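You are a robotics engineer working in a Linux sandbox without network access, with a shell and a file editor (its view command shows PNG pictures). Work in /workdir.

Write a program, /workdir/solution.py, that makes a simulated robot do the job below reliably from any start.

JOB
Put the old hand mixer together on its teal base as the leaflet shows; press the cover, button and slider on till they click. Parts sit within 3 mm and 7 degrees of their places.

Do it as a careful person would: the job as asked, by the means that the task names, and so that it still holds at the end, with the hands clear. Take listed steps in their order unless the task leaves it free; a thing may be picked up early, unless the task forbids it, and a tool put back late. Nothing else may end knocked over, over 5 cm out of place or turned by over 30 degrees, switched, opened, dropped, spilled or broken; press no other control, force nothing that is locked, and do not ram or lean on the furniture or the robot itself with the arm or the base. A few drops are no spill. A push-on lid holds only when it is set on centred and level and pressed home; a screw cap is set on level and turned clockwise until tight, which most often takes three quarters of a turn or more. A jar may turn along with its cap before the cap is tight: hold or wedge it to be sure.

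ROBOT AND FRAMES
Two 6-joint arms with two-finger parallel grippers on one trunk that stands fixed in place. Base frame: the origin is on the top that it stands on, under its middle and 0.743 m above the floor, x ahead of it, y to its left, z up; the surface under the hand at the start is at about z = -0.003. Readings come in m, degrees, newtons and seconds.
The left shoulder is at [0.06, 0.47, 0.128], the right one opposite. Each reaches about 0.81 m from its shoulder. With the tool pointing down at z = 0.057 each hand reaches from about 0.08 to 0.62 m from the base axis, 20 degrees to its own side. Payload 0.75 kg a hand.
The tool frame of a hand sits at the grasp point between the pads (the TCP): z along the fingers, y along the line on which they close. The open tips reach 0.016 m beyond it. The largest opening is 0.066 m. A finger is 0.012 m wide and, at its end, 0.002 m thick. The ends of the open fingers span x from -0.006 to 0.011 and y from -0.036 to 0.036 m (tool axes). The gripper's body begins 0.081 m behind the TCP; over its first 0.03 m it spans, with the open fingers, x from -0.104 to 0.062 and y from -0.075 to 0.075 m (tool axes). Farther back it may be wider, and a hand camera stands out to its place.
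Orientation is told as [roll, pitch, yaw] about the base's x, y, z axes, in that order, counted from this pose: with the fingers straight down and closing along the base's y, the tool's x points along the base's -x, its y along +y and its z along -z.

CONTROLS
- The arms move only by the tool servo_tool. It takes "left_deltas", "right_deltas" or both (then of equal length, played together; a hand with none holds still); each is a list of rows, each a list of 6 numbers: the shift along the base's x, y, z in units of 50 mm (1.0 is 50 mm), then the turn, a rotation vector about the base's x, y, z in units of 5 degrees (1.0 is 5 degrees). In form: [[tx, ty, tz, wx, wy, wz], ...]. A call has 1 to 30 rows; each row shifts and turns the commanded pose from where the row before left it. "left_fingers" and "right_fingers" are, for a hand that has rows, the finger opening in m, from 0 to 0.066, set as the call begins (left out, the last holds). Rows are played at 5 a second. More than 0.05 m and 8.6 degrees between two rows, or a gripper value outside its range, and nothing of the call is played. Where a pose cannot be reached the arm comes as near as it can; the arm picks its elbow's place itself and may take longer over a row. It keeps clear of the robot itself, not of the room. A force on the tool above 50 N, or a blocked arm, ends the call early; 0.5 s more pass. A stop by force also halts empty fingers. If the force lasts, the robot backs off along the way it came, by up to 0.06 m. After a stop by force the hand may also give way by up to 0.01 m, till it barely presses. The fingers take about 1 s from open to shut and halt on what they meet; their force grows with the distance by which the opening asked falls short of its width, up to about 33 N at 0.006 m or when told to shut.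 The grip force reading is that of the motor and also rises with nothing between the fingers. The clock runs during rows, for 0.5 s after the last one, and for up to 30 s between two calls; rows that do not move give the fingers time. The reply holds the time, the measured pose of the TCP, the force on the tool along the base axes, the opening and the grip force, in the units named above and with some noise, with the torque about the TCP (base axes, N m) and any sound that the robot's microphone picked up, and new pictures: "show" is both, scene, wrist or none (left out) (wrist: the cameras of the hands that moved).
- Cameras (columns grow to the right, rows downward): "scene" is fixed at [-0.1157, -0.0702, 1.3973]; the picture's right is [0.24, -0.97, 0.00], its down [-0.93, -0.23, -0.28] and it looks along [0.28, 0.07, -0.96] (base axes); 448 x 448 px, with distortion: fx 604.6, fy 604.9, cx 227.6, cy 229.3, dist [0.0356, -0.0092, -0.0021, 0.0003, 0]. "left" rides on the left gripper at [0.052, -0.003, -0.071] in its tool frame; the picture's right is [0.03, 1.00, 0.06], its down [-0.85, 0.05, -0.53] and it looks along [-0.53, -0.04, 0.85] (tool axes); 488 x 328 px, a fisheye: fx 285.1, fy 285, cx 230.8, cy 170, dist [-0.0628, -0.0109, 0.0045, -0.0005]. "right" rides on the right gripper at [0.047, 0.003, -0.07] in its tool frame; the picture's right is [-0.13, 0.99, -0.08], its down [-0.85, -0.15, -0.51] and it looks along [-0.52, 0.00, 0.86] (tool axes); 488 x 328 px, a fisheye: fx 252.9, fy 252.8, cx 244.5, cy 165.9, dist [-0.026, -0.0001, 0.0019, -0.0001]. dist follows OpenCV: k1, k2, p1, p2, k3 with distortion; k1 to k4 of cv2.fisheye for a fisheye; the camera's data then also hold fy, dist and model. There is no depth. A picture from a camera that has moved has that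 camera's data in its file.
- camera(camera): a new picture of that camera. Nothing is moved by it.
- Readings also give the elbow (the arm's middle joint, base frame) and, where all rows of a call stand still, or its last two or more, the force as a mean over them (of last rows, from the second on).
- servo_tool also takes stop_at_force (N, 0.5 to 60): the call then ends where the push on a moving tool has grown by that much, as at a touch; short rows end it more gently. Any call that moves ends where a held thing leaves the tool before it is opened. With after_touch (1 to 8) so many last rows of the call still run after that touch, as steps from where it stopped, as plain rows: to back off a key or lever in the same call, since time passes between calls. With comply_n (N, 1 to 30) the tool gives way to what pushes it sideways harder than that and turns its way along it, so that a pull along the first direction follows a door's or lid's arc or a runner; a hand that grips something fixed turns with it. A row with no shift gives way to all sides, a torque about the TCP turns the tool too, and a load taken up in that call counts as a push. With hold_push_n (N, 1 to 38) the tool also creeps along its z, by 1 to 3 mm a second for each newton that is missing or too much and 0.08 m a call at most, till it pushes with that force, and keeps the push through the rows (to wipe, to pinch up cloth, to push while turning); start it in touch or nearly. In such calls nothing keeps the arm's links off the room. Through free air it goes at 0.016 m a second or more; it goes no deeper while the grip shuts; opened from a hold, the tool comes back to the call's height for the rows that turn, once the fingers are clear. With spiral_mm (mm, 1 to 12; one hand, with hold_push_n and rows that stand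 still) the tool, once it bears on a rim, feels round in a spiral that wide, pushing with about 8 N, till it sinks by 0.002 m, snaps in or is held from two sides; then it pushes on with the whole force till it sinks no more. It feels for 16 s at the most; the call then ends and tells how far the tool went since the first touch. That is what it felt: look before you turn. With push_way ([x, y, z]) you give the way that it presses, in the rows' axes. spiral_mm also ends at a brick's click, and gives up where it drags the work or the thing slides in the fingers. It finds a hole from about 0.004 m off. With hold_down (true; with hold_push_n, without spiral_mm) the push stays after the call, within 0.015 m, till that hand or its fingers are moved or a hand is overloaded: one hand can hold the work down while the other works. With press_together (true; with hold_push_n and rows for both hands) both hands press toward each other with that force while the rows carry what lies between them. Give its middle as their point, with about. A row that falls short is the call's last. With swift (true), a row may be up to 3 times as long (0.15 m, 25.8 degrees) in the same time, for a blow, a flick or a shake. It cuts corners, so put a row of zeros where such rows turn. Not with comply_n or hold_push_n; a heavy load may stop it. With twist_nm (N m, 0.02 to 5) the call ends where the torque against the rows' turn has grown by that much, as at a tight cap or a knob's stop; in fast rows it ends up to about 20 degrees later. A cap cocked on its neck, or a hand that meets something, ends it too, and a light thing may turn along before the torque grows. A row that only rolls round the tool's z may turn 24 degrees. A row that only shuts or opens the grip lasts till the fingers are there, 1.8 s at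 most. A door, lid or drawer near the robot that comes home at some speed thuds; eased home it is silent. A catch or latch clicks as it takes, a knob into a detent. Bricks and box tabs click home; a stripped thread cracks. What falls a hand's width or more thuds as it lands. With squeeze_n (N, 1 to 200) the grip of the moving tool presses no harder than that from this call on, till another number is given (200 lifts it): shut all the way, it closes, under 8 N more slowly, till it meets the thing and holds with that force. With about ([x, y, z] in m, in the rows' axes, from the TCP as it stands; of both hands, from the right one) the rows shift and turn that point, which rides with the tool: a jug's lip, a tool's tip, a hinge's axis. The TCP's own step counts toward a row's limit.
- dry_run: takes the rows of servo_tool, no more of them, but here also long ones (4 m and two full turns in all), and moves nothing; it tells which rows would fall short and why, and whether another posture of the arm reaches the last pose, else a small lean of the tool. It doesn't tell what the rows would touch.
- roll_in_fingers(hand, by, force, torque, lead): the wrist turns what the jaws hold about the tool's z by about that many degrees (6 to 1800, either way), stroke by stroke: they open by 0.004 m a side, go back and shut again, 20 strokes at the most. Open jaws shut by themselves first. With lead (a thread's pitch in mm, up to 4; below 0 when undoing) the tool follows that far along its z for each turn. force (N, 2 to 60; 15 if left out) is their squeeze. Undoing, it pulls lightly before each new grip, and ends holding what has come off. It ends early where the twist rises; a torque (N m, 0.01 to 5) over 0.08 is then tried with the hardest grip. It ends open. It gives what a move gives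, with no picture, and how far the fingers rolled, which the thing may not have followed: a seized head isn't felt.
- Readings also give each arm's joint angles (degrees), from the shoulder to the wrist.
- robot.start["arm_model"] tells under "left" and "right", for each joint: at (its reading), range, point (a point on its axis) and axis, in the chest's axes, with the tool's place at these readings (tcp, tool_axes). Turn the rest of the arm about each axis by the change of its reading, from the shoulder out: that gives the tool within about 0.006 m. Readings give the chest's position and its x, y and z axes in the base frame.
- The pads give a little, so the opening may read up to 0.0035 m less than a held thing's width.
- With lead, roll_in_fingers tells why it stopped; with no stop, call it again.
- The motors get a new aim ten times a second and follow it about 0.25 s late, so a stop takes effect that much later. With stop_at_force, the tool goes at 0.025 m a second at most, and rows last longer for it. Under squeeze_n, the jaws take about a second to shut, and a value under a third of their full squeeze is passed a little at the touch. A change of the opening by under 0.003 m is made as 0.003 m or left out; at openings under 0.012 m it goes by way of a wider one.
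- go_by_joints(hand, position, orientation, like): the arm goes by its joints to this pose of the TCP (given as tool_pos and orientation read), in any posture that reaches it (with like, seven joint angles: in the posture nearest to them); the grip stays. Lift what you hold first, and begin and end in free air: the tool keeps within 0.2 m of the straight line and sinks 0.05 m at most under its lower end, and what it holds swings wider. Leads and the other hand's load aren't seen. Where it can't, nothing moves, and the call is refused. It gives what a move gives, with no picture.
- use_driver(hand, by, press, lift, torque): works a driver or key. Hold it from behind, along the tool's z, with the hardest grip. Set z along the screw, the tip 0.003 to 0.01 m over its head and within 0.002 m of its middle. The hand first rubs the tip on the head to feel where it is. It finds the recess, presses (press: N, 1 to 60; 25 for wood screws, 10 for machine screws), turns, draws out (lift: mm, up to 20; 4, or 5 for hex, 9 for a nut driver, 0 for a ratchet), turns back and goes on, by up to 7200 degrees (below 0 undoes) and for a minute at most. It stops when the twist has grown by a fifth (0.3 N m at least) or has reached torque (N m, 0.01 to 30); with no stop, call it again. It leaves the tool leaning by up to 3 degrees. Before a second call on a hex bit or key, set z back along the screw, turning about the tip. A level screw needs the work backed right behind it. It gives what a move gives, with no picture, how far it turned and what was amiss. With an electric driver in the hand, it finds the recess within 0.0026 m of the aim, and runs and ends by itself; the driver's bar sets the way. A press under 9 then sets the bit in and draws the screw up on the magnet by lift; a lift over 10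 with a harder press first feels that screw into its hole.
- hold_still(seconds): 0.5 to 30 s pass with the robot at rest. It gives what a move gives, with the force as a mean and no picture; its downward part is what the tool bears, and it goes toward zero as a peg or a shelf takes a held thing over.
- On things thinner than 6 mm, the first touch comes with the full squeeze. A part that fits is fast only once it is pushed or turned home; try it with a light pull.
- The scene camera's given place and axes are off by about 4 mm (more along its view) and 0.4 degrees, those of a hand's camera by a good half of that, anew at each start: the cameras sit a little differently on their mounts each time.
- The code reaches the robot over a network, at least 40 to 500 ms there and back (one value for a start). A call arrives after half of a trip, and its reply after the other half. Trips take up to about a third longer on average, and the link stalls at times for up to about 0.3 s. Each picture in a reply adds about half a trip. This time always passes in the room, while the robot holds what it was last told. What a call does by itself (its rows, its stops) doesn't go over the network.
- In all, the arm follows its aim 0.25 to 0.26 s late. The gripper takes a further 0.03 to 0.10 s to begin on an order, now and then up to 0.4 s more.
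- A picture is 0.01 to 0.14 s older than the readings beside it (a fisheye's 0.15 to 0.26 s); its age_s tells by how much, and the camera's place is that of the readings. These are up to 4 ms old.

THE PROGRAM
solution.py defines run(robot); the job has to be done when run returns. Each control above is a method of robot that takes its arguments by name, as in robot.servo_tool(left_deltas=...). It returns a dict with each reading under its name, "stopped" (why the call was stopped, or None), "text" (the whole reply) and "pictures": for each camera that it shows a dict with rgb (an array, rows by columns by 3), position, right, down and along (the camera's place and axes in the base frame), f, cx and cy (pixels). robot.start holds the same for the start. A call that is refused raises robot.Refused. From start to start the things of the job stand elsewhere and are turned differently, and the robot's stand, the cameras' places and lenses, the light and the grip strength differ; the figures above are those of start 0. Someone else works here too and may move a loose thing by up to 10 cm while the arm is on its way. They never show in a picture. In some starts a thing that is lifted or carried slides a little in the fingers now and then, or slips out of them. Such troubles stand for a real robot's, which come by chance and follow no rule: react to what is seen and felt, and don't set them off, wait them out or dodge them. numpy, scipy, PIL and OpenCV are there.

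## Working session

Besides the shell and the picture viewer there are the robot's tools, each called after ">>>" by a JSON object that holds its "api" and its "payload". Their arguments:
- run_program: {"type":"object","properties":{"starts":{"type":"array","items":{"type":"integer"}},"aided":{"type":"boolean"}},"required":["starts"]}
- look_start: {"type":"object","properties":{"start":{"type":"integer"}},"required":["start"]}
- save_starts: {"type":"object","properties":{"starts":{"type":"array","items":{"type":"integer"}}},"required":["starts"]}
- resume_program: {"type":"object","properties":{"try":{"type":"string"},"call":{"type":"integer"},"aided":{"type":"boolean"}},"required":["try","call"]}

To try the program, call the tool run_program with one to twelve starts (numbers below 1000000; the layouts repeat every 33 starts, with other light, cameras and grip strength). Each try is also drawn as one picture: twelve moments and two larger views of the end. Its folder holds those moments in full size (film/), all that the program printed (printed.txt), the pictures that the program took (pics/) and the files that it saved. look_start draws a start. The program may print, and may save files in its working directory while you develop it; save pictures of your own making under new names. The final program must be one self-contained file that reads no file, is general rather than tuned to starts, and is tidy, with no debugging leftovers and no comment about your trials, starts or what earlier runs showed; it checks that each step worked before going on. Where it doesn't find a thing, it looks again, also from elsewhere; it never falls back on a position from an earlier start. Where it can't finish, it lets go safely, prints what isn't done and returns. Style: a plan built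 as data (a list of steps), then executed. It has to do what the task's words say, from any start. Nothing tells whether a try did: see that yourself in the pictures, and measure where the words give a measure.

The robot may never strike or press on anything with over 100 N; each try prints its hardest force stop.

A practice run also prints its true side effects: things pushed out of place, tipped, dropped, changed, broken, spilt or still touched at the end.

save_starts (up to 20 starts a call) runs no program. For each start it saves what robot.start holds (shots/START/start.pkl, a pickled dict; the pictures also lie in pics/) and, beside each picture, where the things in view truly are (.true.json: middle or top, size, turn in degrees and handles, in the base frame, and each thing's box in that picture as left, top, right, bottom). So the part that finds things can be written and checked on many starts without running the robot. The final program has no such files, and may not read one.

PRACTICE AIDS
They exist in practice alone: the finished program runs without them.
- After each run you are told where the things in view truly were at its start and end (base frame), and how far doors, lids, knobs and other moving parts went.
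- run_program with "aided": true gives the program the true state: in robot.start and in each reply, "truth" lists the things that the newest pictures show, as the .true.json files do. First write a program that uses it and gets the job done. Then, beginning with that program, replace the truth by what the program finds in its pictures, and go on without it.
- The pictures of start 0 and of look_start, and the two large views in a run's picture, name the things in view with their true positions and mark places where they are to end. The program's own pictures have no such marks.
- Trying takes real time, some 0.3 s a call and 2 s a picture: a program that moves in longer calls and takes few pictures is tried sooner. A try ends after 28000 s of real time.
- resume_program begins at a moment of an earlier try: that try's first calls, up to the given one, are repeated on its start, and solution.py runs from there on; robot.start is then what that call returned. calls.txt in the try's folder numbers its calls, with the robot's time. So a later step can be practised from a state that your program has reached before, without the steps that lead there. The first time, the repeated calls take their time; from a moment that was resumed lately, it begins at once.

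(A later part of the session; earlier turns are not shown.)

View /workdir/v/a.png

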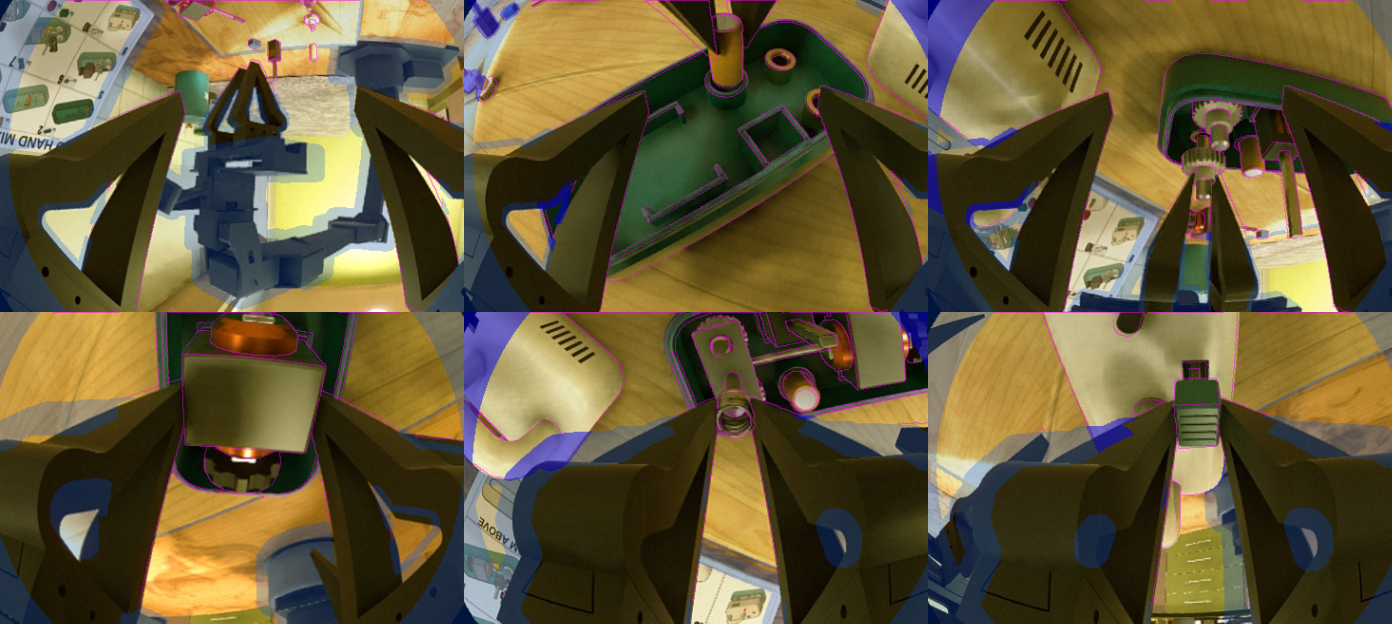

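>>> {"api": "run_program", "payload": {"starts": [103,114,121,123,124,126,131,102], "aided": true}}

```text
start 103: the program ran to its end; ended at 303 s after 138 calls; force stops 0; side effects: none; picture: runs/018_start103/film.png
truly, at the start (base frame, m): mixer base middle [0.2, 0.021, 0.029], turned 135.0 degrees; mixer motor middle [0.462, 0.094, 0.032], turned -174.0 degrees; capacitor middle [0.232, 0.357, 0.032], turned -45.0 degrees; switch block middle [0.344, 0.355, 0.057], turned 115.0 degrees; gear spindle middle [0.133, 0.31, 0.009], turned -58.0 degrees; gear spindle middle [0.267, 0.279, 0.021], turned -15.0 degrees; gear bridge middle [0.35, -0.313, 0.03], turned 171.0 degrees; eject spring middle [0.238, -0.237, 0.021], turned 47.0 degrees; eject plunger middle [0.238, -0.174, 0.033], turned 171.0 degrees; mixer cover middle [0.453, -0.188, 0.043], turned 24.0 degrees; eject button middle [0.24, -0.309, 0.021], turned -13.0 degrees; speed slider middle [0.311, 0.16, 0.021], turned -63.0 degrees; pine work board middle [0.356, 0.022, 0.005], turned -84.0 degrees; mixer leaflet middle [0.635, 0.049, 0.129], turned -84.0 degrees
truly, at the end (base frame, m): mixer base middle [0.114, 0.045, 0.011], turned 135.0 degrees; mixer motor middle [0.462, 0.094, 0.032], turned -174.0 degrees; capacitor middle [0.232, 0.357, 0.032], turned -45.0 degrees; switch block middle [0.344, 0.355, 0.057], turned 115.0 degrees; gear spindle middle [0.133, 0.31, 0.009], turned -58.0 degrees; gear spindle middle [0.267, 0.279, 0.021], turned -15.0 degrees; gear bridge middle [0.35, -0.313, 0.03], turned 171.0 degrees; eject spring middle [0.238, -0.237, 0.021], turned 47.0 degrees; eject plunger middle [0.238, -0.174, 0.033], turned 171.0 degrees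; mixer cover middle [0.453, -0.188, 0.043], turned 24.0 degrees; eject button middle [0.24, -0.309, 0.021], turned -13.0 degrees; speed slider middle [0.311, 0.16, 0.021], turned -63.0 degrees; canister middle [0.623, 0.595, 0.062], turned -40.0 degrees; pine work board middle [0.356, 0.022, 0.005], turned -84.0 degrees; pot of basil middle [0.683, -0.441, 0.121], turned 116.0 degrees

start 114: the program ran to its end; ended at 307 s after 133 calls; force stops 0; side effects: none; picture: runs/018_start114/film.png
truly, at the start (base frame, m): mixer base middle [0.175, 0.043, 0.023], turned -110.0 degrees; mixer motor middle [0.437, 0.122, 0.029], turned -64.0 degrees; capacitor middle [0.222, 0.219, 0.028], turned -95.0 degrees; switch block middle [0.388, 0.349, 0.053], turned 43.0 degrees; gear spindle middle [0.29, 0.211, 0.017], turned -166.0 degrees; gear spindle middle [0.296, 0.274, 0.017], turned 93.0 degrees; gear bridge middle [0.332, -0.298, 0.026], turned 69.0 degrees; eject spring middle [0.174, -0.189, 0.017], turned -66.0 degrees; eject plunger middle [0.27, -0.031, 0.029], turned 156.0 degrees; mixer cover middle [0.322, -0.185, 0.039], turned -67.0 degrees; eject button middle [0.269, -0.309, 0.018], turned 127.0 degrees; speed slider middle [0.328, 0.076, 0.017], turned -166.0 degrees; pine work board middle [0.333, 0.005, 0.002], turned -96.0 degrees; mixer leaflet middle [0.631, 0.034, 0.125], turned -91.0 degrees
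truly, at the end (base frame, m): mixer base middle [0.175, 0.043, 0.023], turned -110.0 degrees; mixer motor middle [0.437, 0.122, 0.029], turned -64.0 degrees; capacitor middle [0.222, 0.219, 0.028], turned -95.0 degrees; switch block middle [0.388, 0.349, 0.053], turned 43.0 degrees; gear spindle middle [0.29, 0.211, 0.017], turned -166.0 degrees; gear spindle middle [0.296, 0.274, 0.017], turned 93.0 degrees; gear bridge middle [0.332, -0.298, 0.026], turned 69.0 degrees; eject spring middle [0.174, -0.189, 0.017], turned -66.0 degrees; eject plunger middle [0.27, -0.031, 0.029], turned 156.0 degrees; mixer cover middle [0.322, -0.185, 0.039], turned -67.0 degrees; eject button middle [0.269, -0.309, 0.018], turned 127.0 degrees; speed slider middle [0.328, 0.076, 0.017], turned -166.0 degrees; lid middle [0.674, 0.467, 0.135], turned -81.0 degrees; pot of basil middle [0.65, -0.506, 0.118], turned 109.0 degrees; canister middle [0.674, 0.467, 0.06], turned -81.0 degrees

start 121: the program ran to its end; ended at 291 s after 134 calls; force stops 0; side effects: none; picture: runs/018_start121/film.png
truly, at the start (base frame, m): mixer base middle [0.304, 0.034, 0.026], turned 101.0 degrees; mixer motor middle [0.4, 0.003, 0.029], turned 74.0 degrees; capacitor middle [0.269, -0.116, 0.028], turned 21.0 degrees; switch block middle [0.394, 0.264, 0.053], turned -67.0 degrees; gear spindle middle [0.163, -0.171, 0.007], turned -99.0 degrees; gear spindle middle [0.129, 0.155, 0.006], turned 125.0 degrees; gear bridge middle [0.33, -0.109, 0.026], turned -137.0 degrees; eject spring middle [0.208, -0.149, 0.018], turned 103.0 degrees; eject plunger middle [0.285, 0.262, 0.029], turned -87.0 degrees; mixer cover middle [0.519, -0.233, 0.034], turned 81.0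 degrees; eject button middle [0.301, -0.401, 0.018], turned -76.0 degrees; speed slider middle [0.341, 0.321, 0.018], turned 92.0 degrees; pine work board middle [0.35, -0.052, 0.002], turned -91.0 degrees; mixer leaflet middle [0.626, -0.064, 0.126], turned -89.0 degrees
truly, at the end (base frame, m): mixer base middle [0.321, 0.121, 0.026], turned 104.0 degrees; mixer motor middle [0.4, 0.003, 0.029], turned 74.0 degrees; capacitor middle [0.269, -0.116, 0.028], turned 21.0 degrees; switch block middle [0.394, 0.264, 0.053], turned -67.0 degrees; gear spindle middle [0.178, -0.172, 0.006], turned -99.0 degrees; gear spindle middle [0.129, 0.155, 0.006], turned 125.0 degrees; gear bridge middle [0.33, -0.109, 0.026], turned -137.0 degrees; eject spring middle [0.208, -0.149, 0.018], turned 103.0 degrees; eject plunger middle [0.285, 0.262, 0.029], turned -87.0 degrees; mixer cover middle [0.519, -0.233, 0.034], turned 81.0 degrees; eject button middle [0.301, -0.401, 0.018], turned -76.0 degrees; speed slider middle [0.341, 0.321, 0.018], turned 92.0 degrees; lid middle [0.659, 0.43, 0.131], turned -47.0 degrees; lid middle [0.612, 0.607, 0.117], turned -63.0 degrees; canister middle [0.659, 0.43, 0.059], turned -47.0 degrees; pine work board middle [0.35, -0.052, 0.002], turned -91.0 degrees

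start 123: the program ran to its end; ended at 308 s after 131 calls; force stops 0; side effects: none; picture: runs/018_start123/film.png
truly, at the start (base frame, m): mixer base middle [0.292, 0.011, 0.022], turned 12.0 degrees; mixer motor middle [0.387, 0.17, 0.024], turned -24.0 degrees; capacitor middle [0.273, -0.133, 0.024], turned -106.0 degrees; switch block middle [0.297, 0.307, 0.048], turned 175.0 degrees; gear spindle middle [0.226, 0.164, 0.014], turned 38.0 degrees; gear spindle middle [0.331, 0.404, 0.01], turned -168.0 degrees; gear bridge middle [0.215, -0.178, 0.022], turned 114.0 degrees; eject spring middle [0.343, -0.394, -0.004], turned -173.0 degrees; eject plunger middle [0.162, 0.022, 0.025], turned 56.0 degrees; mixer cover middle [0.433, -0.274, 0.035], turned 70.0 degrees; eject button middle [0.292, -0.444, -0.003], turned -18.0 degrees; speed slider middle [0.201, 0.218, 0.014], turned 92.0 degrees; pine work board middle [0.309, -0.02, -0.001], turned -83.0 degrees; mixer leaflet middle [0.634, 0.011, 0.123], turned -91.0 degrees; pot of basil middle [0.647, -0.472, 0.115], turned 109.0 degrees
truly, at the end (base frame, m): mixer base middle [0.292, 0.011, 0.022], turned 12.0 degrees; mixer motor middle [0.387, 0.17, 0.024], turned -24.0 degrees; capacitor middle [0.273, -0.133, 0.024], turned -106.0 degrees; switch block middle [0.297, 0.307, 0.048], turned 175.0 degrees; gear spindle middle [0.226, 0.164, 0.014], turned 38.0 degrees; gear spindle middle [0.331, 0.404, 0.01], turned -168.0 degrees; gear bridge middle [0.215, -0.178, 0.022], turned 114.0 degrees; eject spring middle [0.343, -0.394, -0.004], turned -173.0 degrees; eject plunger middle [0.162, 0.022, 0.025], turned 56.0 degrees; mixer cover middle [0.433, -0.274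, 0.035], turned 70.0 degrees; eject button middle [0.292, -0.444, -0.003], turned -18.0 degrees; speed slider middle [0.201, 0.218, 0.014], turned 92.0 degrees; pot of basil middle [0.647, -0.472, 0.115], turned 109.0 degrees; lid middle [0.68, 0.504, 0.132], turned -96.0 degrees; pine work board middle [0.309, -0.02, -0.001], turned -83.0 degrees; canister middle [0.68, 0.504, 0.057], turned -96.0 degrees

start 124: the program ran to its end; ended at 328 s after 132 calls; force stops 0; side effects: none; picture: runs/018_start124/film.png
truly, at the start (base frame, m): mixer base middle [0.298, -0.026, 0.029], turned 72.0 degrees; mixer motor middle [0.459, 0.05, 0.032], turned 57.0 degrees; capacitor middle [0.327, 0.107, 0.031], turned -159.0 degrees; switch block middle [0.408, 0.265, 0.057], turned 144.0 degrees; gear spindle middle [0.159, 0.1, 0.008], turned 151.0 degrees; gear spindle middle [0.329, 0.371, 0.008], turned -60.0 degrees; gear bridge middle [0.28, -0.262, 0.029], turned -95.0 degrees; eject spring middle [0.186, -0.036, 0.002], turned -89.0 degrees; eject plunger middle [0.22, -0.229, 0.032], turned 60.0 degrees; mixer cover middle [0.497, -0.26, 0.035], turned 91.0 degrees; eject button middle [0.383, -0.277, 0.021], turned 65.0 degrees; speed slider middle [0.466, 0.256, 0.021], turned -95.0 degrees; pine work board middle [0.348, -0.068, 0.005], turned -93.0 degrees; mixer leaflet middle [0.633, -0.06, 0.129], turned -92.0 degrees
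truly, at the end (base frame, m): mixer base middle [0.298, -0.026, 0.029], turned 72.0 degrees; mixer motor middle [0.459, 0.05, 0.032], turned 57.0 degrees; capacitor middle [0.327, 0.107, 0.031], turned -159.0 degrees; switch block middle [0.408, 0.265, 0.057], turned 144.0 degrees; gear spindle middle [0.159, 0.1, 0.008], turned 151.0 degrees; gear spindle middle [0.329, 0.371, 0.008], turned -60.0 degrees; gear bridge middle [0.28, -0.262, 0.029], turned -95.0 degrees; eject spring middle [0.186, -0.036, 0.002], turned -89.0 degrees; eject plunger middle [0.22, -0.229, 0.032], turned 60.0 degrees; mixer cover middle [0.497, -0.26, 0.035], turned 91.0 degrees; eject button middle [0.383, -0.277, 0.021], turned 65.0 degrees; speed slider middle [0.466, 0.256, 0.021], turned -95.0 degrees; lid middle [0.627, 0.477, 0.128], turned -143.0 degrees; canister middle [0.627, 0.477, 0.058], turned -143.0 degrees; pine work board middle [0.348, -0.068, 0.005], turned -93.0 degrees; pot of basil middle [0.612, -0.552, 0.121], turned 108.0 degrees

start 126: the program ran to its end; ended at 245 s after 130 calls; force stops 0; side effects: none; picture: runs/018_start126/film.png
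truly, at the start (base frame, m): mixer base middle [0.281, 0.054, 0.022], turned 74.0 degrees; mixer motor middle [0.444, 0.246, 0.025], turned -73.0 degrees; capacitor middle [0.235, 0.353, 0.025], turned -160.0 degrees; switch block middle [0.395, 0.317, 0.049], turned -64.0 degrees; gear spindle middle [0.157, 0.179, 0.011], turned 148.0 degrees; gear spindle middle [0.167, 0.289, 0.011], turned -107.0 degrees; gear bridge middle [0.169, -0.04, -0.002], turned 3.0 degrees; eject spring middle [0.211, 0.045, 0.014], turned -148.0 degrees; eject plunger middle [0.418, -0.179, 0.026], turned 64.0 degrees; mixer cover middle [0.379, -0.373, 0.025], turned 170.0 degrees; eject button middle [0.213, -0.305, 0.015], turned 52.0 degrees; speed slider middle [0.265, 0.165, 0.014], turned -58.0 degrees; pine work board middle [0.346, 0.004, -0.001], turned -90.0 degrees; mixer leaflet middle [0.615, 0.004, 0.124], turned -91.0 degrees
truly, at the end (base frame, m): mixer base middle [0.293, -0.013, 0.022], turned 74.0 degrees; mixer motor middle [0.444, 0.246, 0.025], turned -73.0 degrees; capacitor middle [0.235, 0.353, 0.025], turned -160.0 degrees; switch block middle [0.395, 0.317, 0.049], turned -64.0 degrees; gear spindle middle [0.157, 0.179, 0.011], turned 148.0 degrees; gear spindle middle [0.167, 0.289, 0.011], turned -107.0 degrees; gear bridge middle [0.169, -0.04, -0.002], turned 3.0 degrees; eject spring middle [0.211, 0.045, 0.014], turned -148.0 degrees; eject plunger middle [0.418, -0.179, 0.026], turned 64.0 degrees; mixer cover middle [0.379, -0.373, 0.025], turned 170.0 degrees; eject button middle [0.213, -0.305, 0.015], turned 52.0 degrees; speed slider middle [0.265, 0.165, 0.014], turned -58.0 degrees; lid middle [0.622, 0.492, 0.133], turned -67.0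 degrees; pot of basil middle [0.61, -0.488, 0.116], turned 109.0 degrees; canister middle [0.622, 0.492, 0.058], turned -67.0 degrees

start 131: the program ran to its end; ended at 316 s after 134 calls; force stops 0; side effects: none; picture: runs/018_start131/film.png
truly, at the start (base frame, m): mixer base middle [0.376, 0.027, 0.031], turned 64.0 degrees; mixer motor middle [0.482, 0.018, 0.033], turned 71.0 degrees; capacitor middle [0.35, 0.254, 0.033], turned -72.0 degrees; switch block middle [0.419, 0.322, 0.058], turned 9.0 degrees; gear spindle middle [0.302, 0.213, 0.023], turned -103.0 degrees; gear spindle middle [0.269, 0.416, 0.019], turned 91.0 degrees; gear bridge middle [0.16, -0.136, 0.009], turned -4.0 degrees; eject spring middle [0.199, 0.096, 0.005], turned 82.0 degrees; eject plunger middle [0.23, -0.324, 0.034], turned -75.0 degrees; mixer cover middle [0.464, -0.364, 0.036], turned 6.0 degrees; eject button middle [0.325, -0.251, 0.023], turned -41.0 degrees; speed slider middle [0.251, 0.337, 0.023], turned -26.0 degrees; pine work board middle [0.351, 0.015, 0.007], turned -94.0 degrees; mixer leaflet middle [0.63, -0.003, 0.132], turned -94.0 degrees
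truly, at the end (base frame, m): mixer base middle [0.376, 0.027, 0.031], turned 64.0 degrees; mixer motor middle [0.482, 0.018, 0.033], turned 71.0 degrees; capacitor middle [0.35, 0.254, 0.033], turned -72.0 degrees; switch block middle [0.419, 0.322, 0.058], turned 9.0 degrees; gear spindle middle [0.302, 0.213, 0.023], turned -103.0 degrees; gear spindle middle [0.269, 0.416, 0.019], turned 91.0 degrees; gear bridge middle [0.16, -0.136, 0.009], turned -4.0 degrees; eject spring middle [0.199, 0.096, 0.005], turned 82.0 degrees; eject plunger middle [0.23, -0.324, 0.034], turned -75.0 degrees; mixer cover middle [0.464, -0.364, 0.036], turned 6.0 degrees; eject button middle [0.325, -0.251, 0.023], turned -41.0 degrees; speed slider middle [0.251, 0.337, 0.023], turned -26.0 degrees; pot of basil middle [0.599, -0.494, 0.124], turned 106.0 degrees; lid middle [0.701, 0.458, 0.139], turned -81.0 degrees; pine work board middle [0.351, 0.015, 0.007], turned -94.0 degrees

start 102: the program ran to its end; ended at 297 s after 138 calls; force stops 0; side effects: none; picture: runs/018_start102/film.png
truly, at the start (base frame, m): mixer base middle [0.331, -0.004, 0.025], turned 13.0 degrees; mixer motor middle [0.386, 0.189, 0.027], turned 161.0 degrees; capacitor middle [0.312, -0.268, 0.027], turned -76.0 degrees; switch block middle [0.289, 0.287, 0.052], turned 98.0 degrees; gear spindle middle [0.228, 0.141, 0.017], turned 137.0 degrees; gear spindle middle [0.221, 0.202, 0.017], turned 94.0 degrees; gear bridge middle [0.202, -0.252, 0.025], turned 138.0 degrees; eject spring middle [0.368, -0.273, 0.017], turned -35.0 degrees; eject plunger middle [0.199, 0.297, 0.028], turned 54.0 degrees; mixer cover middle [0.37, -0.162, 0.038], turned -171.0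 degrees; eject button middle [0.266, -0.383, 0.017], turned 118.0 degrees; speed slider middle [0.119, 0.171, 0.0], turned 89.0 degrees; pine work board middle [0.308, -0.045, 0.002], turned -84.0 degrees; mixer leaflet middle [0.604, 0.043, 0.126], turned -82.0 degrees
truly, at the end (base frame, m): mixer base middle [0.331, -0.004, 0.025], turned 13.0 degrees; mixer motor middle [0.37, 0.101, 0.027], turned -179.0 degrees; capacitor middle [0.312, -0.268, 0.027], turned -76.0 degrees; switch block middle [0.289, 0.287, 0.052], turned 98.0 degrees; gear spindle middle [0.228, 0.141, 0.017], turned 137.0 degrees; gear spindle middle [0.221, 0.202, 0.017], turned 94.0 degrees; gear bridge middle [0.202, -0.252, 0.025], turned 138.0 degrees; eject spring middle [0.368, -0.273, 0.017], turned -35.0 degrees; eject plunger middle [0.199, 0.297, 0.028], turned 53.0 degrees; mixer cover middle [0.37, -0.162, 0.038], turned -171.0 degrees; eject button middle [0.266, -0.383, 0.017], turned 118.0 degrees; speed slider middle [0.119, 0.171, 0.0], turned 89.0 degrees; lid middle [0.56, 0.526, 0.132], turned -28.0 degrees; canister middle [0.56, 0.526, 0.059], turned -28.0 degrees; pine work board middle [0.308, -0.045, 0.002], turned -84.0 degrees; pot of basil middle [0.656, -0.505, 0.118], turned 114.0 degrees
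```

```bash
cd /workdir && ls -la data src dev && tail -n 2 /tmp/s3 /tmp/s4; ps aux | grep python | head; wc -l src/*.py
```

```text
data:
total 3332492
drwxr-xr-x  3 agent agent       4096 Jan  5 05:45 .
drwxr-xr-x 10 agent agent       4096 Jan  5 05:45 ..
drwxr-xr-x  3 agent agent       4096 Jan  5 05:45 real
-rw-r--r--  1 agent agent  746496128 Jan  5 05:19 syn1.npy
-rw-r--r--  1 agent agent  746496128 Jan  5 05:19 syn2.npy
-rw-r--r--  1 agent agent 1244160128 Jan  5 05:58 syn3.npy
-rw-r--r--  1 agent agent 1244160128 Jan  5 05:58 syn4.npy
-rw-r--r--  1 agent agent   16721319 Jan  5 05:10 tex.pkl
-rw-r--r--  1 agent agent     896640 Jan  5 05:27 w0.npy
-rw-r--r--  1 agent agent     896640 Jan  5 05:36 wa.npy
-rw-r--r--  1 agent agent     896640 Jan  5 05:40 wb.npy

dev:
total 122388
drwxr-xr-x  3 agent agent      4096 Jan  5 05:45 .
drwxr-xr-x 10 agent agent      4096 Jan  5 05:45 ..
drwxr-xr-x  2 agent agent      4096 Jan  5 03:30 __pycache__
-rw-r--r--  1 agent agent      2306 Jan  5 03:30 aid.py
-rw-r--r--  1 agent agent      1166 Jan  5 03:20 armgeo.py
-rw-r--r--  1 agent agent       485 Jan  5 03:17 cal13.pkl
-rw-r--r--  1 agent agent      2976 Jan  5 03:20 dimfit.py
-rw-r--r--  1 agent agent      2043 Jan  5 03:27 dims.json
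-rw-r--r--  1 agent agent      4066 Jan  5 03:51 exp_asm.py
-rw-r--r--  1 agent agent      4623 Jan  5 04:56 exp_top.py
-rw-r--r--  1 agent agent      7929 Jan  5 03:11 fit0.py
-rw-r--r--  1 agent agent      3370 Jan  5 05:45 label.py
-rw-r--r--  1 agent agent      6103 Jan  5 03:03 lib0.py
-rw-r--r--  1 agent agent      1844 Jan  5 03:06 man1.py
-rw-r--r--  1 agent agent      6502 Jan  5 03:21 models.py
-rw-r--r--  1 agent agent      1123 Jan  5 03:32 plot.py
-rw-r--r--  1 agent agent      2981 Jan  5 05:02 raster.py
-rw-r--r--  1 agent agent       681 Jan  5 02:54 show.py
-rw-r--r--  1 agent agent     14416 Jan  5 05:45 synth.py
-rw-r--r--  1 agent agent       542 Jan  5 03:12 t1.py
-rw-r--r--  1 agent agent       631 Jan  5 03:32 t10.py
-rw-r--r--  1 agent agent       602 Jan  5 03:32 t11.py
-rw-r--r--  1 agent agent       919 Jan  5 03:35 t12.py
-rw-r--r--  1 agent agent      1171 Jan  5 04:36 t13.py
-rw-r--r--  1 agent agent      1542 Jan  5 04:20 t14.py
-rw-r--r--  1 agent agent       973 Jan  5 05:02 t15.py
-rw-r--r--  1 agent agent      2363 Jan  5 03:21 t2.py
-rw-r--r--  1 agent agent      1836 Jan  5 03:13 t3.py
-rw-r--r--  1 agent agent      1462 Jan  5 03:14 t4.py
-rw-r--r--  1 agent agent       796 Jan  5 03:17 t5.py
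-rw-r--r--  1 agent agent      1216 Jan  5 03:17 t6.py
-rw-r--r--  1 agent agent       799 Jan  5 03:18 t7.py
-rw-r--r--  1 agent agent      1590 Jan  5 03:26 t8.py
-rw-r--r--  1 agent agent       993 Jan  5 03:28 t9.py
-rw-r--r--  1 agent agent      7660 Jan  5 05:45 train.py
-rw-r--r--  1 agent agent 125143769 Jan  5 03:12 v006.pkl
-rw-r--r--  1 agent agent       704 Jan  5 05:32 viewnet.py

src:
total 92
drwxr-xr-x  3 agent agent  4096 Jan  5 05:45 .
drwxr-xr-x 10 agent agent  4096 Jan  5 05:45 ..
drwxr-xr-x  2 agent agent  4096 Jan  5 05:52 __pycache__
-rw-r--r--  1 agent agent  2573 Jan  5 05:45 a_geometry.py
-rw-r--r--  1 agent agent  4880 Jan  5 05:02 b_shapes.py
-rw-r--r--  1 agent agent  5595 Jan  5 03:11 c_view.py
-rw-r--r--  1 agent agent  8795 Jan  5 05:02 d_parts.py
-rw-r--r--  1 agent agent  8946 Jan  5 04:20 f_belief.py
-rw-r--r--  1 agent agent  2168 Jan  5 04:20 g_world.py
-rw-r--r--  1 agent agent  6223 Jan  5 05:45 h_space.py
-rw-r--r--  1 agent agent  5588 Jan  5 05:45 i_motion.py
-rw-r--r--  1 agent agent 12643 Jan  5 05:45 j_choice.py
==> /tmp/s3 <==

==> /tmp/s4 <==
agent     4226  0.0  0.0   4320  2672 ?        S    05:58   0:00 grep python
   98 src/a_geometry.py
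   91 src/b_shapes.py
  100 src/c_view.py
  125 src/d_parts.py
  211 src/f_belief.py
   44 src/g_world.py
  111 src/h_space.py
  107 src/i_motion.py
  212 src/j_choice.py
 1099 total
```

```bash
cd /workdir && cat src/a_geometry.py src/b_shapes.py src/c_view.py
```

```text
import base64
import contextlib
import itertools
import zlib
from collections import namedtuple

import cv2
import numpy as np
from scipy.sparse import csr_matrix
from scipy.sparse.csgraph import dijkstra
from scipy.spatial import ConvexHull, cKDTree
from scipy.spatial.transform import Rotation

MM = 1e-3
UP = np.array([0.0, 0.0, 1.0])
HANDS = ("left", "right")
OTHER = {"left": "right", "right": "left"}
SIDE = {"left": 1, "right": -1}


# ---------------------------------------------------------------- poses (4 x 4, metres, degrees)

def pose(at=(0, 0, 0), axes=np.eye(3)):
    out = np.zeros(np.broadcast_shapes(np.shape(at)[:-1], np.shape(axes)[:-2]) + (4, 4))
    out[..., :3, 3], out[..., :3, :3], out[..., 3, 3] = at, axes, 1
    return out


def shift(x=0.0, y=0.0, z=0.0):
    return pose(np.stack(np.broadcast_arrays(x, y, z), -1))


def plane_turn(i, j, degrees):
    out = np.zeros(np.shape(degrees) + (4, 4)) + np.eye(4)
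    out[..., i, i] = out[..., j, j] = np.cos(np.radians(degrees))
    out[..., j, i] = np.sin(np.radians(degrees))
    out[..., i, j] = -out[..., j, i]
    return out


def rx(degrees):
    return plane_turn(1, 2, degrees)


def ry(degrees):
    return plane_turn(2, 0, degrees)


def rz(degrees):
    return plane_turn(0, 1, degrees)


def rotation(vector):
    return cv2.Rodrigues(np.radians(np.asarray(vector, float)))[0]


def rotation_vector(matrix):
    return Rotation.from_matrix(matrix[..., :3, :3]).as_rotvec(degrees=True)


def inv(frame):
    return np.linalg.inv(frame)


def apply(frame, points):
    origin = frame[..., :3, 3] if np.ndim(points) == 1 else frame[..., None, :3, 3]
    return np.asarray(points) @ frame[..., :3, :3].swapaxes(-1, -2) + origin


def nudged(frame, step):
    """The pose shifted by step[:3] and turned about its own origin by step[3:], in outer axes."""
    return pose(frame[:3, 3] + step[:3], rotation(step[3:]) @ frame[:3, :3])


def step_between(a, b):
    """The step with which nudged() leads from a to b."""
    return np.concatenate([b[..., :3, 3] - a[..., :3, 3], rotation_vector(b @ inv(a))], -1)


def length(vectors):
    return np.sqrt(np.einsum("...k,...k", vectors, vectors))


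def unit(vectors):
    return vectors / (length(vectors)[..., None] + 1e-15)


def angle(a, b):
    return np.degrees(np.arccos(np.clip((unit(a) * unit(b)).sum(-1), -1, 1)))


def bearing(x, y):
    return np.degrees(np.arctan2(y, x))


def swing(a, b):
    """The shortest rotation that takes direction a to direction b."""
    return rotation(unit(np.cross(a, b) + [1e-12, 0, 0]) * angle(a, b))
from a_geometry import *

# ---------------------------------------------------------------- shapes of the things (mm)

(ROOM, PINE, ROBOT, HOLE, SHELL, TRAY, RIM, BRASS, CAN, CAN_TOP, BLOCK, LEVER, CONTACTS, WHEEL, PIN,
 SPINDLE, STACK, COIL, SHAFT, FAN, PLATE, POST, WIRE, CUP, STEM, HOOD, LINING, HANDLE, KNOB, SLIDE,
 CARD, HUB, KNOB_TOP, SLIDE_TOP, BORE, BRIM, STACK_TOP, BLOCK_TOP, PLATE_SIDE, CUP_TOP) = range(40)


def circle(radius, z, x=0.0, y=0.0, corners=20):
    turn = np.arange(corners) * 2 * np.pi / corners
    radius = radius * (1 + (np.pi / corners) ** 2 / 3)
    return np.c_[x + radius * np.cos(turn), y + radius * np.sin(turn), np.full(corners, z)]


def oblong(half_x, half_y, z, radius=0.0, x=0.0, y=0.0, arc=1):
    """A rectangle whose corners are rounded with `arc` points each."""
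    turn = np.radians((np.arange(4)[:, None] + np.linspace(0, 1, arc)) * 90).ravel()
    signs = np.repeat([(1, 1), (-1, 1), (-1, -1), (1, -1)], arc, axis=0)
    flat = signs * (half_x - radius, half_y - radius) + radius * np.c_[np.cos(turn), np.sin(turn)]
    return np.c_[flat + (x, y), np.full(4 * arc, z)]


def lathe(profile, labels, x=0.0, y=0.0, corners=20):
    """A skin: rings, listed from the underside outward, up and inward, and the bands' labels."""
    return np.array([circle(radius, z, x, y, corners) for radius, z in profile]), labels


def prism(profile, labels, x=0.0, y=0.0):
    return np.array([oblong(half_x, half_y, z, 0, x, y) for half_x, half_y, z in profile]), labels


def box(half_x, half_y, low, high, label, x=0.0, y=0.0):
    return prism([(0, 0, low), (half_x, half_y, low), (half_x, half_y, high), (0, 0, high)], label, x, y)


def block(x, y, z, label=ROBOT):
    return box(np.ptp(x) / 2, np.ptp(y) / 2, *z, label, np.mean(x), np.mean(y))


def casing(profile, labels, corner=22):
    """A skin with the mixer's outline; the profile is (inset, z), an inset of None the middle."""
    return np.array([oblong(0, 0, z, arc=6) if inset is None else
                     oblong(90 - inset, 40 - inset, z, corner - inset, arc=6) for inset, z in profile]), labels


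def moved(frame, skin):
    return apply(frame, skin[0]), skin[1]


class Shape:
    """Labelled triangles and the edges between them, built from skins."""

    def __init__(self, *skins):
        points, faces, labels, edges, flanks, borders = [], [], [], [], [], []
        for rings, bands in skins:
            index = sum(map(len, points)) + np.arange(rings[..., 0].size).reshape(rings.shape[:2])
            after, ahead = np.roll(index, -1, 1), np.roll(rings, -1, 1)
            normal = unit(np.cross(ahead[1:] - rings[:-1], rings[1:] - ahead[:-1]))
            padded = np.concatenate([-normal[:1], normal, -normal[-1:]])
            bands = np.repeat(np.broadcast_to(bands, len(normal))[:, None], rings.shape[1], 1)
            points.append(rings.reshape(-1, 3) * MM)
            for corners in ((index[:-1], after[:-1], after[1:]), (index[:-1], after[1:], index[1:])):
                faces.append(np.stack(corners, -1).reshape(-1, 3))
                labels.append(bands.ravel())
            edges += [np.stack(ends, -1).reshape(-1, 2) for ends in ((index, after), (index[:-1], index[1:]))]
            flanks += [np.stack(pair, -2).reshape(-1, 2, 3)
                       for pair in ((padded[:-1], padded[1:]), (np.roll(normal, 1, 1), normal))]
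            borders += [np.diff(bands, axis=0, prepend=-1, append=-1).ravel() != 0, np.zeros(bands.size, bool)]
        self.points = np.concatenate(points)
        faces, labels, edges, flanks, borders = map(np.concatenate, (faces, labels, edges, flanks, borders))
        a, b, c = self.points[faces].transpose(1, 0, 2)
        area = np.cross(b - a, c - a) / 2
        real = length(area) > 1e-12
        self.faces, self.labels, self.normals, self.areas = faces[real], labels[real], unit(area[real]), length(area[real])
        real = length(self.points[edges[:, 0]] - self.points[edges[:, 1]]) > 1e-5
        self.edges, self.flanks = edges[real], flanks[real]
        self.marked = borders[real] | (self.flanks.prod(1).sum(1) < 0.6)
        self.middle = (self.points.min(0) + self.points.max(0)) / 2
        self.radius = length(self.points - self.middle).max()
        self.own = np.unique(self.labels[self.labels != ROOM])
        self.clouds = {}

    def cloud(self, spacing):
        """Points spread over the surface."""
        if spacing not in self.clouds:
            dice = np.random.default_rng(0)
            faces = dice.choice(self.faces, int(8 * self.areas.sum() / spacing ** 2), p=self.areas / self.areas.sum())
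            points = np.r_[self.points, np.einsum("nc,nck->nk", dice.dirichlet([1] * 3, len(faces)), self.points[faces])]
            self.clouds[spacing] = points[np.unique(np.round(points / spacing) @ [1, 1e3, 1e6], return_index=True)[1]]
        return self.clouds[spacing]
from b_shapes import *

# ---------------------------------------------------------------- cameras and what they would see

class Lens:
    """Maps between a camera's frame and its pixels."""

    def __init__(self, picture):
        self.focal = np.array([picture["f"], picture.get("fy", picture["f"])])
        self.centre = np.array([picture["cx"], picture["cy"]])
        self.dist = np.array(picture.get("dist", np.zeros(5)), float)
        self.fisheye = picture.get("model") == "fisheye"
        self.size = np.array(picture["rgb"].shape[1::-1])

    def pixels(self, points):
        k, flat = self.dist, points[..., :2]
        if self.fisheye:
            across = length(flat) + 1e-12
            off = np.arctan2(across, points[..., 2])
            bent = off * np.polyval([k[3], k[2], k[1], k[0], 1], np.minimum(off, 1.3) ** 2)
            return flat * (bent / across)[..., None] * self.focal + self.centre
        flat = flat / np.maximum(points[..., 2:], 1e-3)
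        square = np.minimum((flat ** 2).sum(-1, keepdims=True), 1.5)
        skew = k[[3, 2]]
        flat = flat * (np.polyval([k[4], k[1], k[0], 1], square) + 2 * (flat @ skew)[..., None]) + skew * square
        return flat * self.focal + self.centre

    def rays(self, pixels):
        aim = (np.asarray(pixels, float) - self.centre) / self.focal
        flat = aim
        for _ in range(8):
            off = length(flat)[..., None]
            parts = (flat * np.sinc(off / np.pi), np.cos(off)) if self.fisheye else (flat, np.ones_like(off))
            rays = np.concatenate(parts, -1)
            flat = flat + aim - (self.pixels(rays) - self.centre) / self.focal
        return unit(rays)

    def shows(self, points, margin=3):
        pixels = self.pixels(points)
        inside = ((pixels > margin) & (pixels < self.size - 1 - margin)).all(-1)
        return inside & (length(pixels - self.centre) < (250 if self.fisheye else np.inf) - margin) & (points[..., 2] > 0.005)


class Stage:
    """Shapes placed in a camera's frame, for casting rays from the camera."""

    def __init__(self, placed):
        self.placed, self.solids = placed, []
        for shape, frame in placed:
            a, b, c = apply(frame, shape.points)[shape.faces].transpose(1, 0, 2)
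            sides = np.stack([np.cross(a, b), np.cross(b, c), np.cross(c, a)])
            volume = (sides[0] * c).sum(1)
            front = np.flatnonzero(volume < -1e-16)
            self.solids.append(((sides[:, front] / volume[front, None]).transpose(0, 2, 1).astype(np.float32),
                                front, apply(frame, shape.middle), shape.radius * length(frame[:3, 0])))

    def cast(self, rays):
        """For unit rays: the distance to what each meets, its number, its label and its normal."""
        nearness, which = np.full(len(rays), 0.01), np.full(len(rays), -1)
        label, normal = np.full(len(rays), ROOM), np.zeros((len(rays), 3))
        for number, ((shape, frame), (sides, front, middle, radius)) in enumerate(zip(self.placed, self.solids)):
            close = np.flatnonzero(middle @ middle - np.maximum(rays @ middle, 0) ** 2 < radius ** 2)
            if not len(close) or not len(front):
                continue
            u, v, w = rays[close].astype(np.float32) @ sides
            hits = (u + v + w) * (np.minimum(np.minimum(u, v), w) > -1e-3)
            face = hits.argmax(1)
            best = hits[np.arange(len(close)), face]
            nearer = best > nearness[close]
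            close, face = close[nearer], front[face[nearer]]
            nearness[close], which[close], label[close] = best[nearer], number, shape.labels[face]
            normal[close] = unit(shape.normals[face] @ frame[:3, :3].T)
        return 1 / nearness, which, label, normal

    def outline(self, number, lens, spacing=3.0, most=900):
        """Points on the visible edges of one shape (in its own frame), their directions along the
        edges, and the labels that lie to either side of them in the picture."""
        shape, frame = self.placed[number]
        start, end = shape.points[shape.edges].transpose(1, 0, 2)
        eye = np.linalg.solve(frame[:3, :3], -frame[:3, 3])
        facing = np.einsum("efk,ek->ef", shape.flanks, eye - start) > 0
        drawn = (facing[:, 0] != facing[:, 1]) | (facing[:, 0] & shape.marked)
        start, end = start[drawn], end[drawn]
        seen = length(unit(start - eye) - unit(end - eye)) * lens.focal[0]
        total = np.cumsum(seen)
        along = np.arange(spacing / 2, total[-1], max(spacing, total[-1] / most))
        edge = np.searchsorted(total, along)
        points = end[edge] + (start - end)[edge] * ((total[edge] - along) / seen[edge])[:, None]
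        inside = lens.shows(apply(frame, points))
        points, tangents = points[inside], unit(end - start)[edge][inside]
        spot = apply(frame, points)
        rays, distance = unit(spot), length(spot)
        aside = unit(np.cross(rays, tangents @ frame[:3, :3].T)) / lens.focal[0]
        rays = np.stack([rays - 0.2 * aside, rays + 0.2 * aside])
        depth, which, label, normal = (np.stack(np.split(found, 2)) for found in self.cast(rays.reshape(-1, 3)))
        touching = (which == number) & (abs(((rays * depth[..., None] - spot) * normal).sum(2)) < 0.3 * MM)
        visible = (touching | (depth > distance - MM)).all(0) & touching.any(0)
        distinct = (label[0] != label[1]) | ((normal[0] * normal[1]).sum(1) < 0.6) | (depth.max(0) > distance + 4 * MM)
        keep = visible & distinct
        return points[keep], tangents[keep], label.T[keep], (which == number).T[keep]
```

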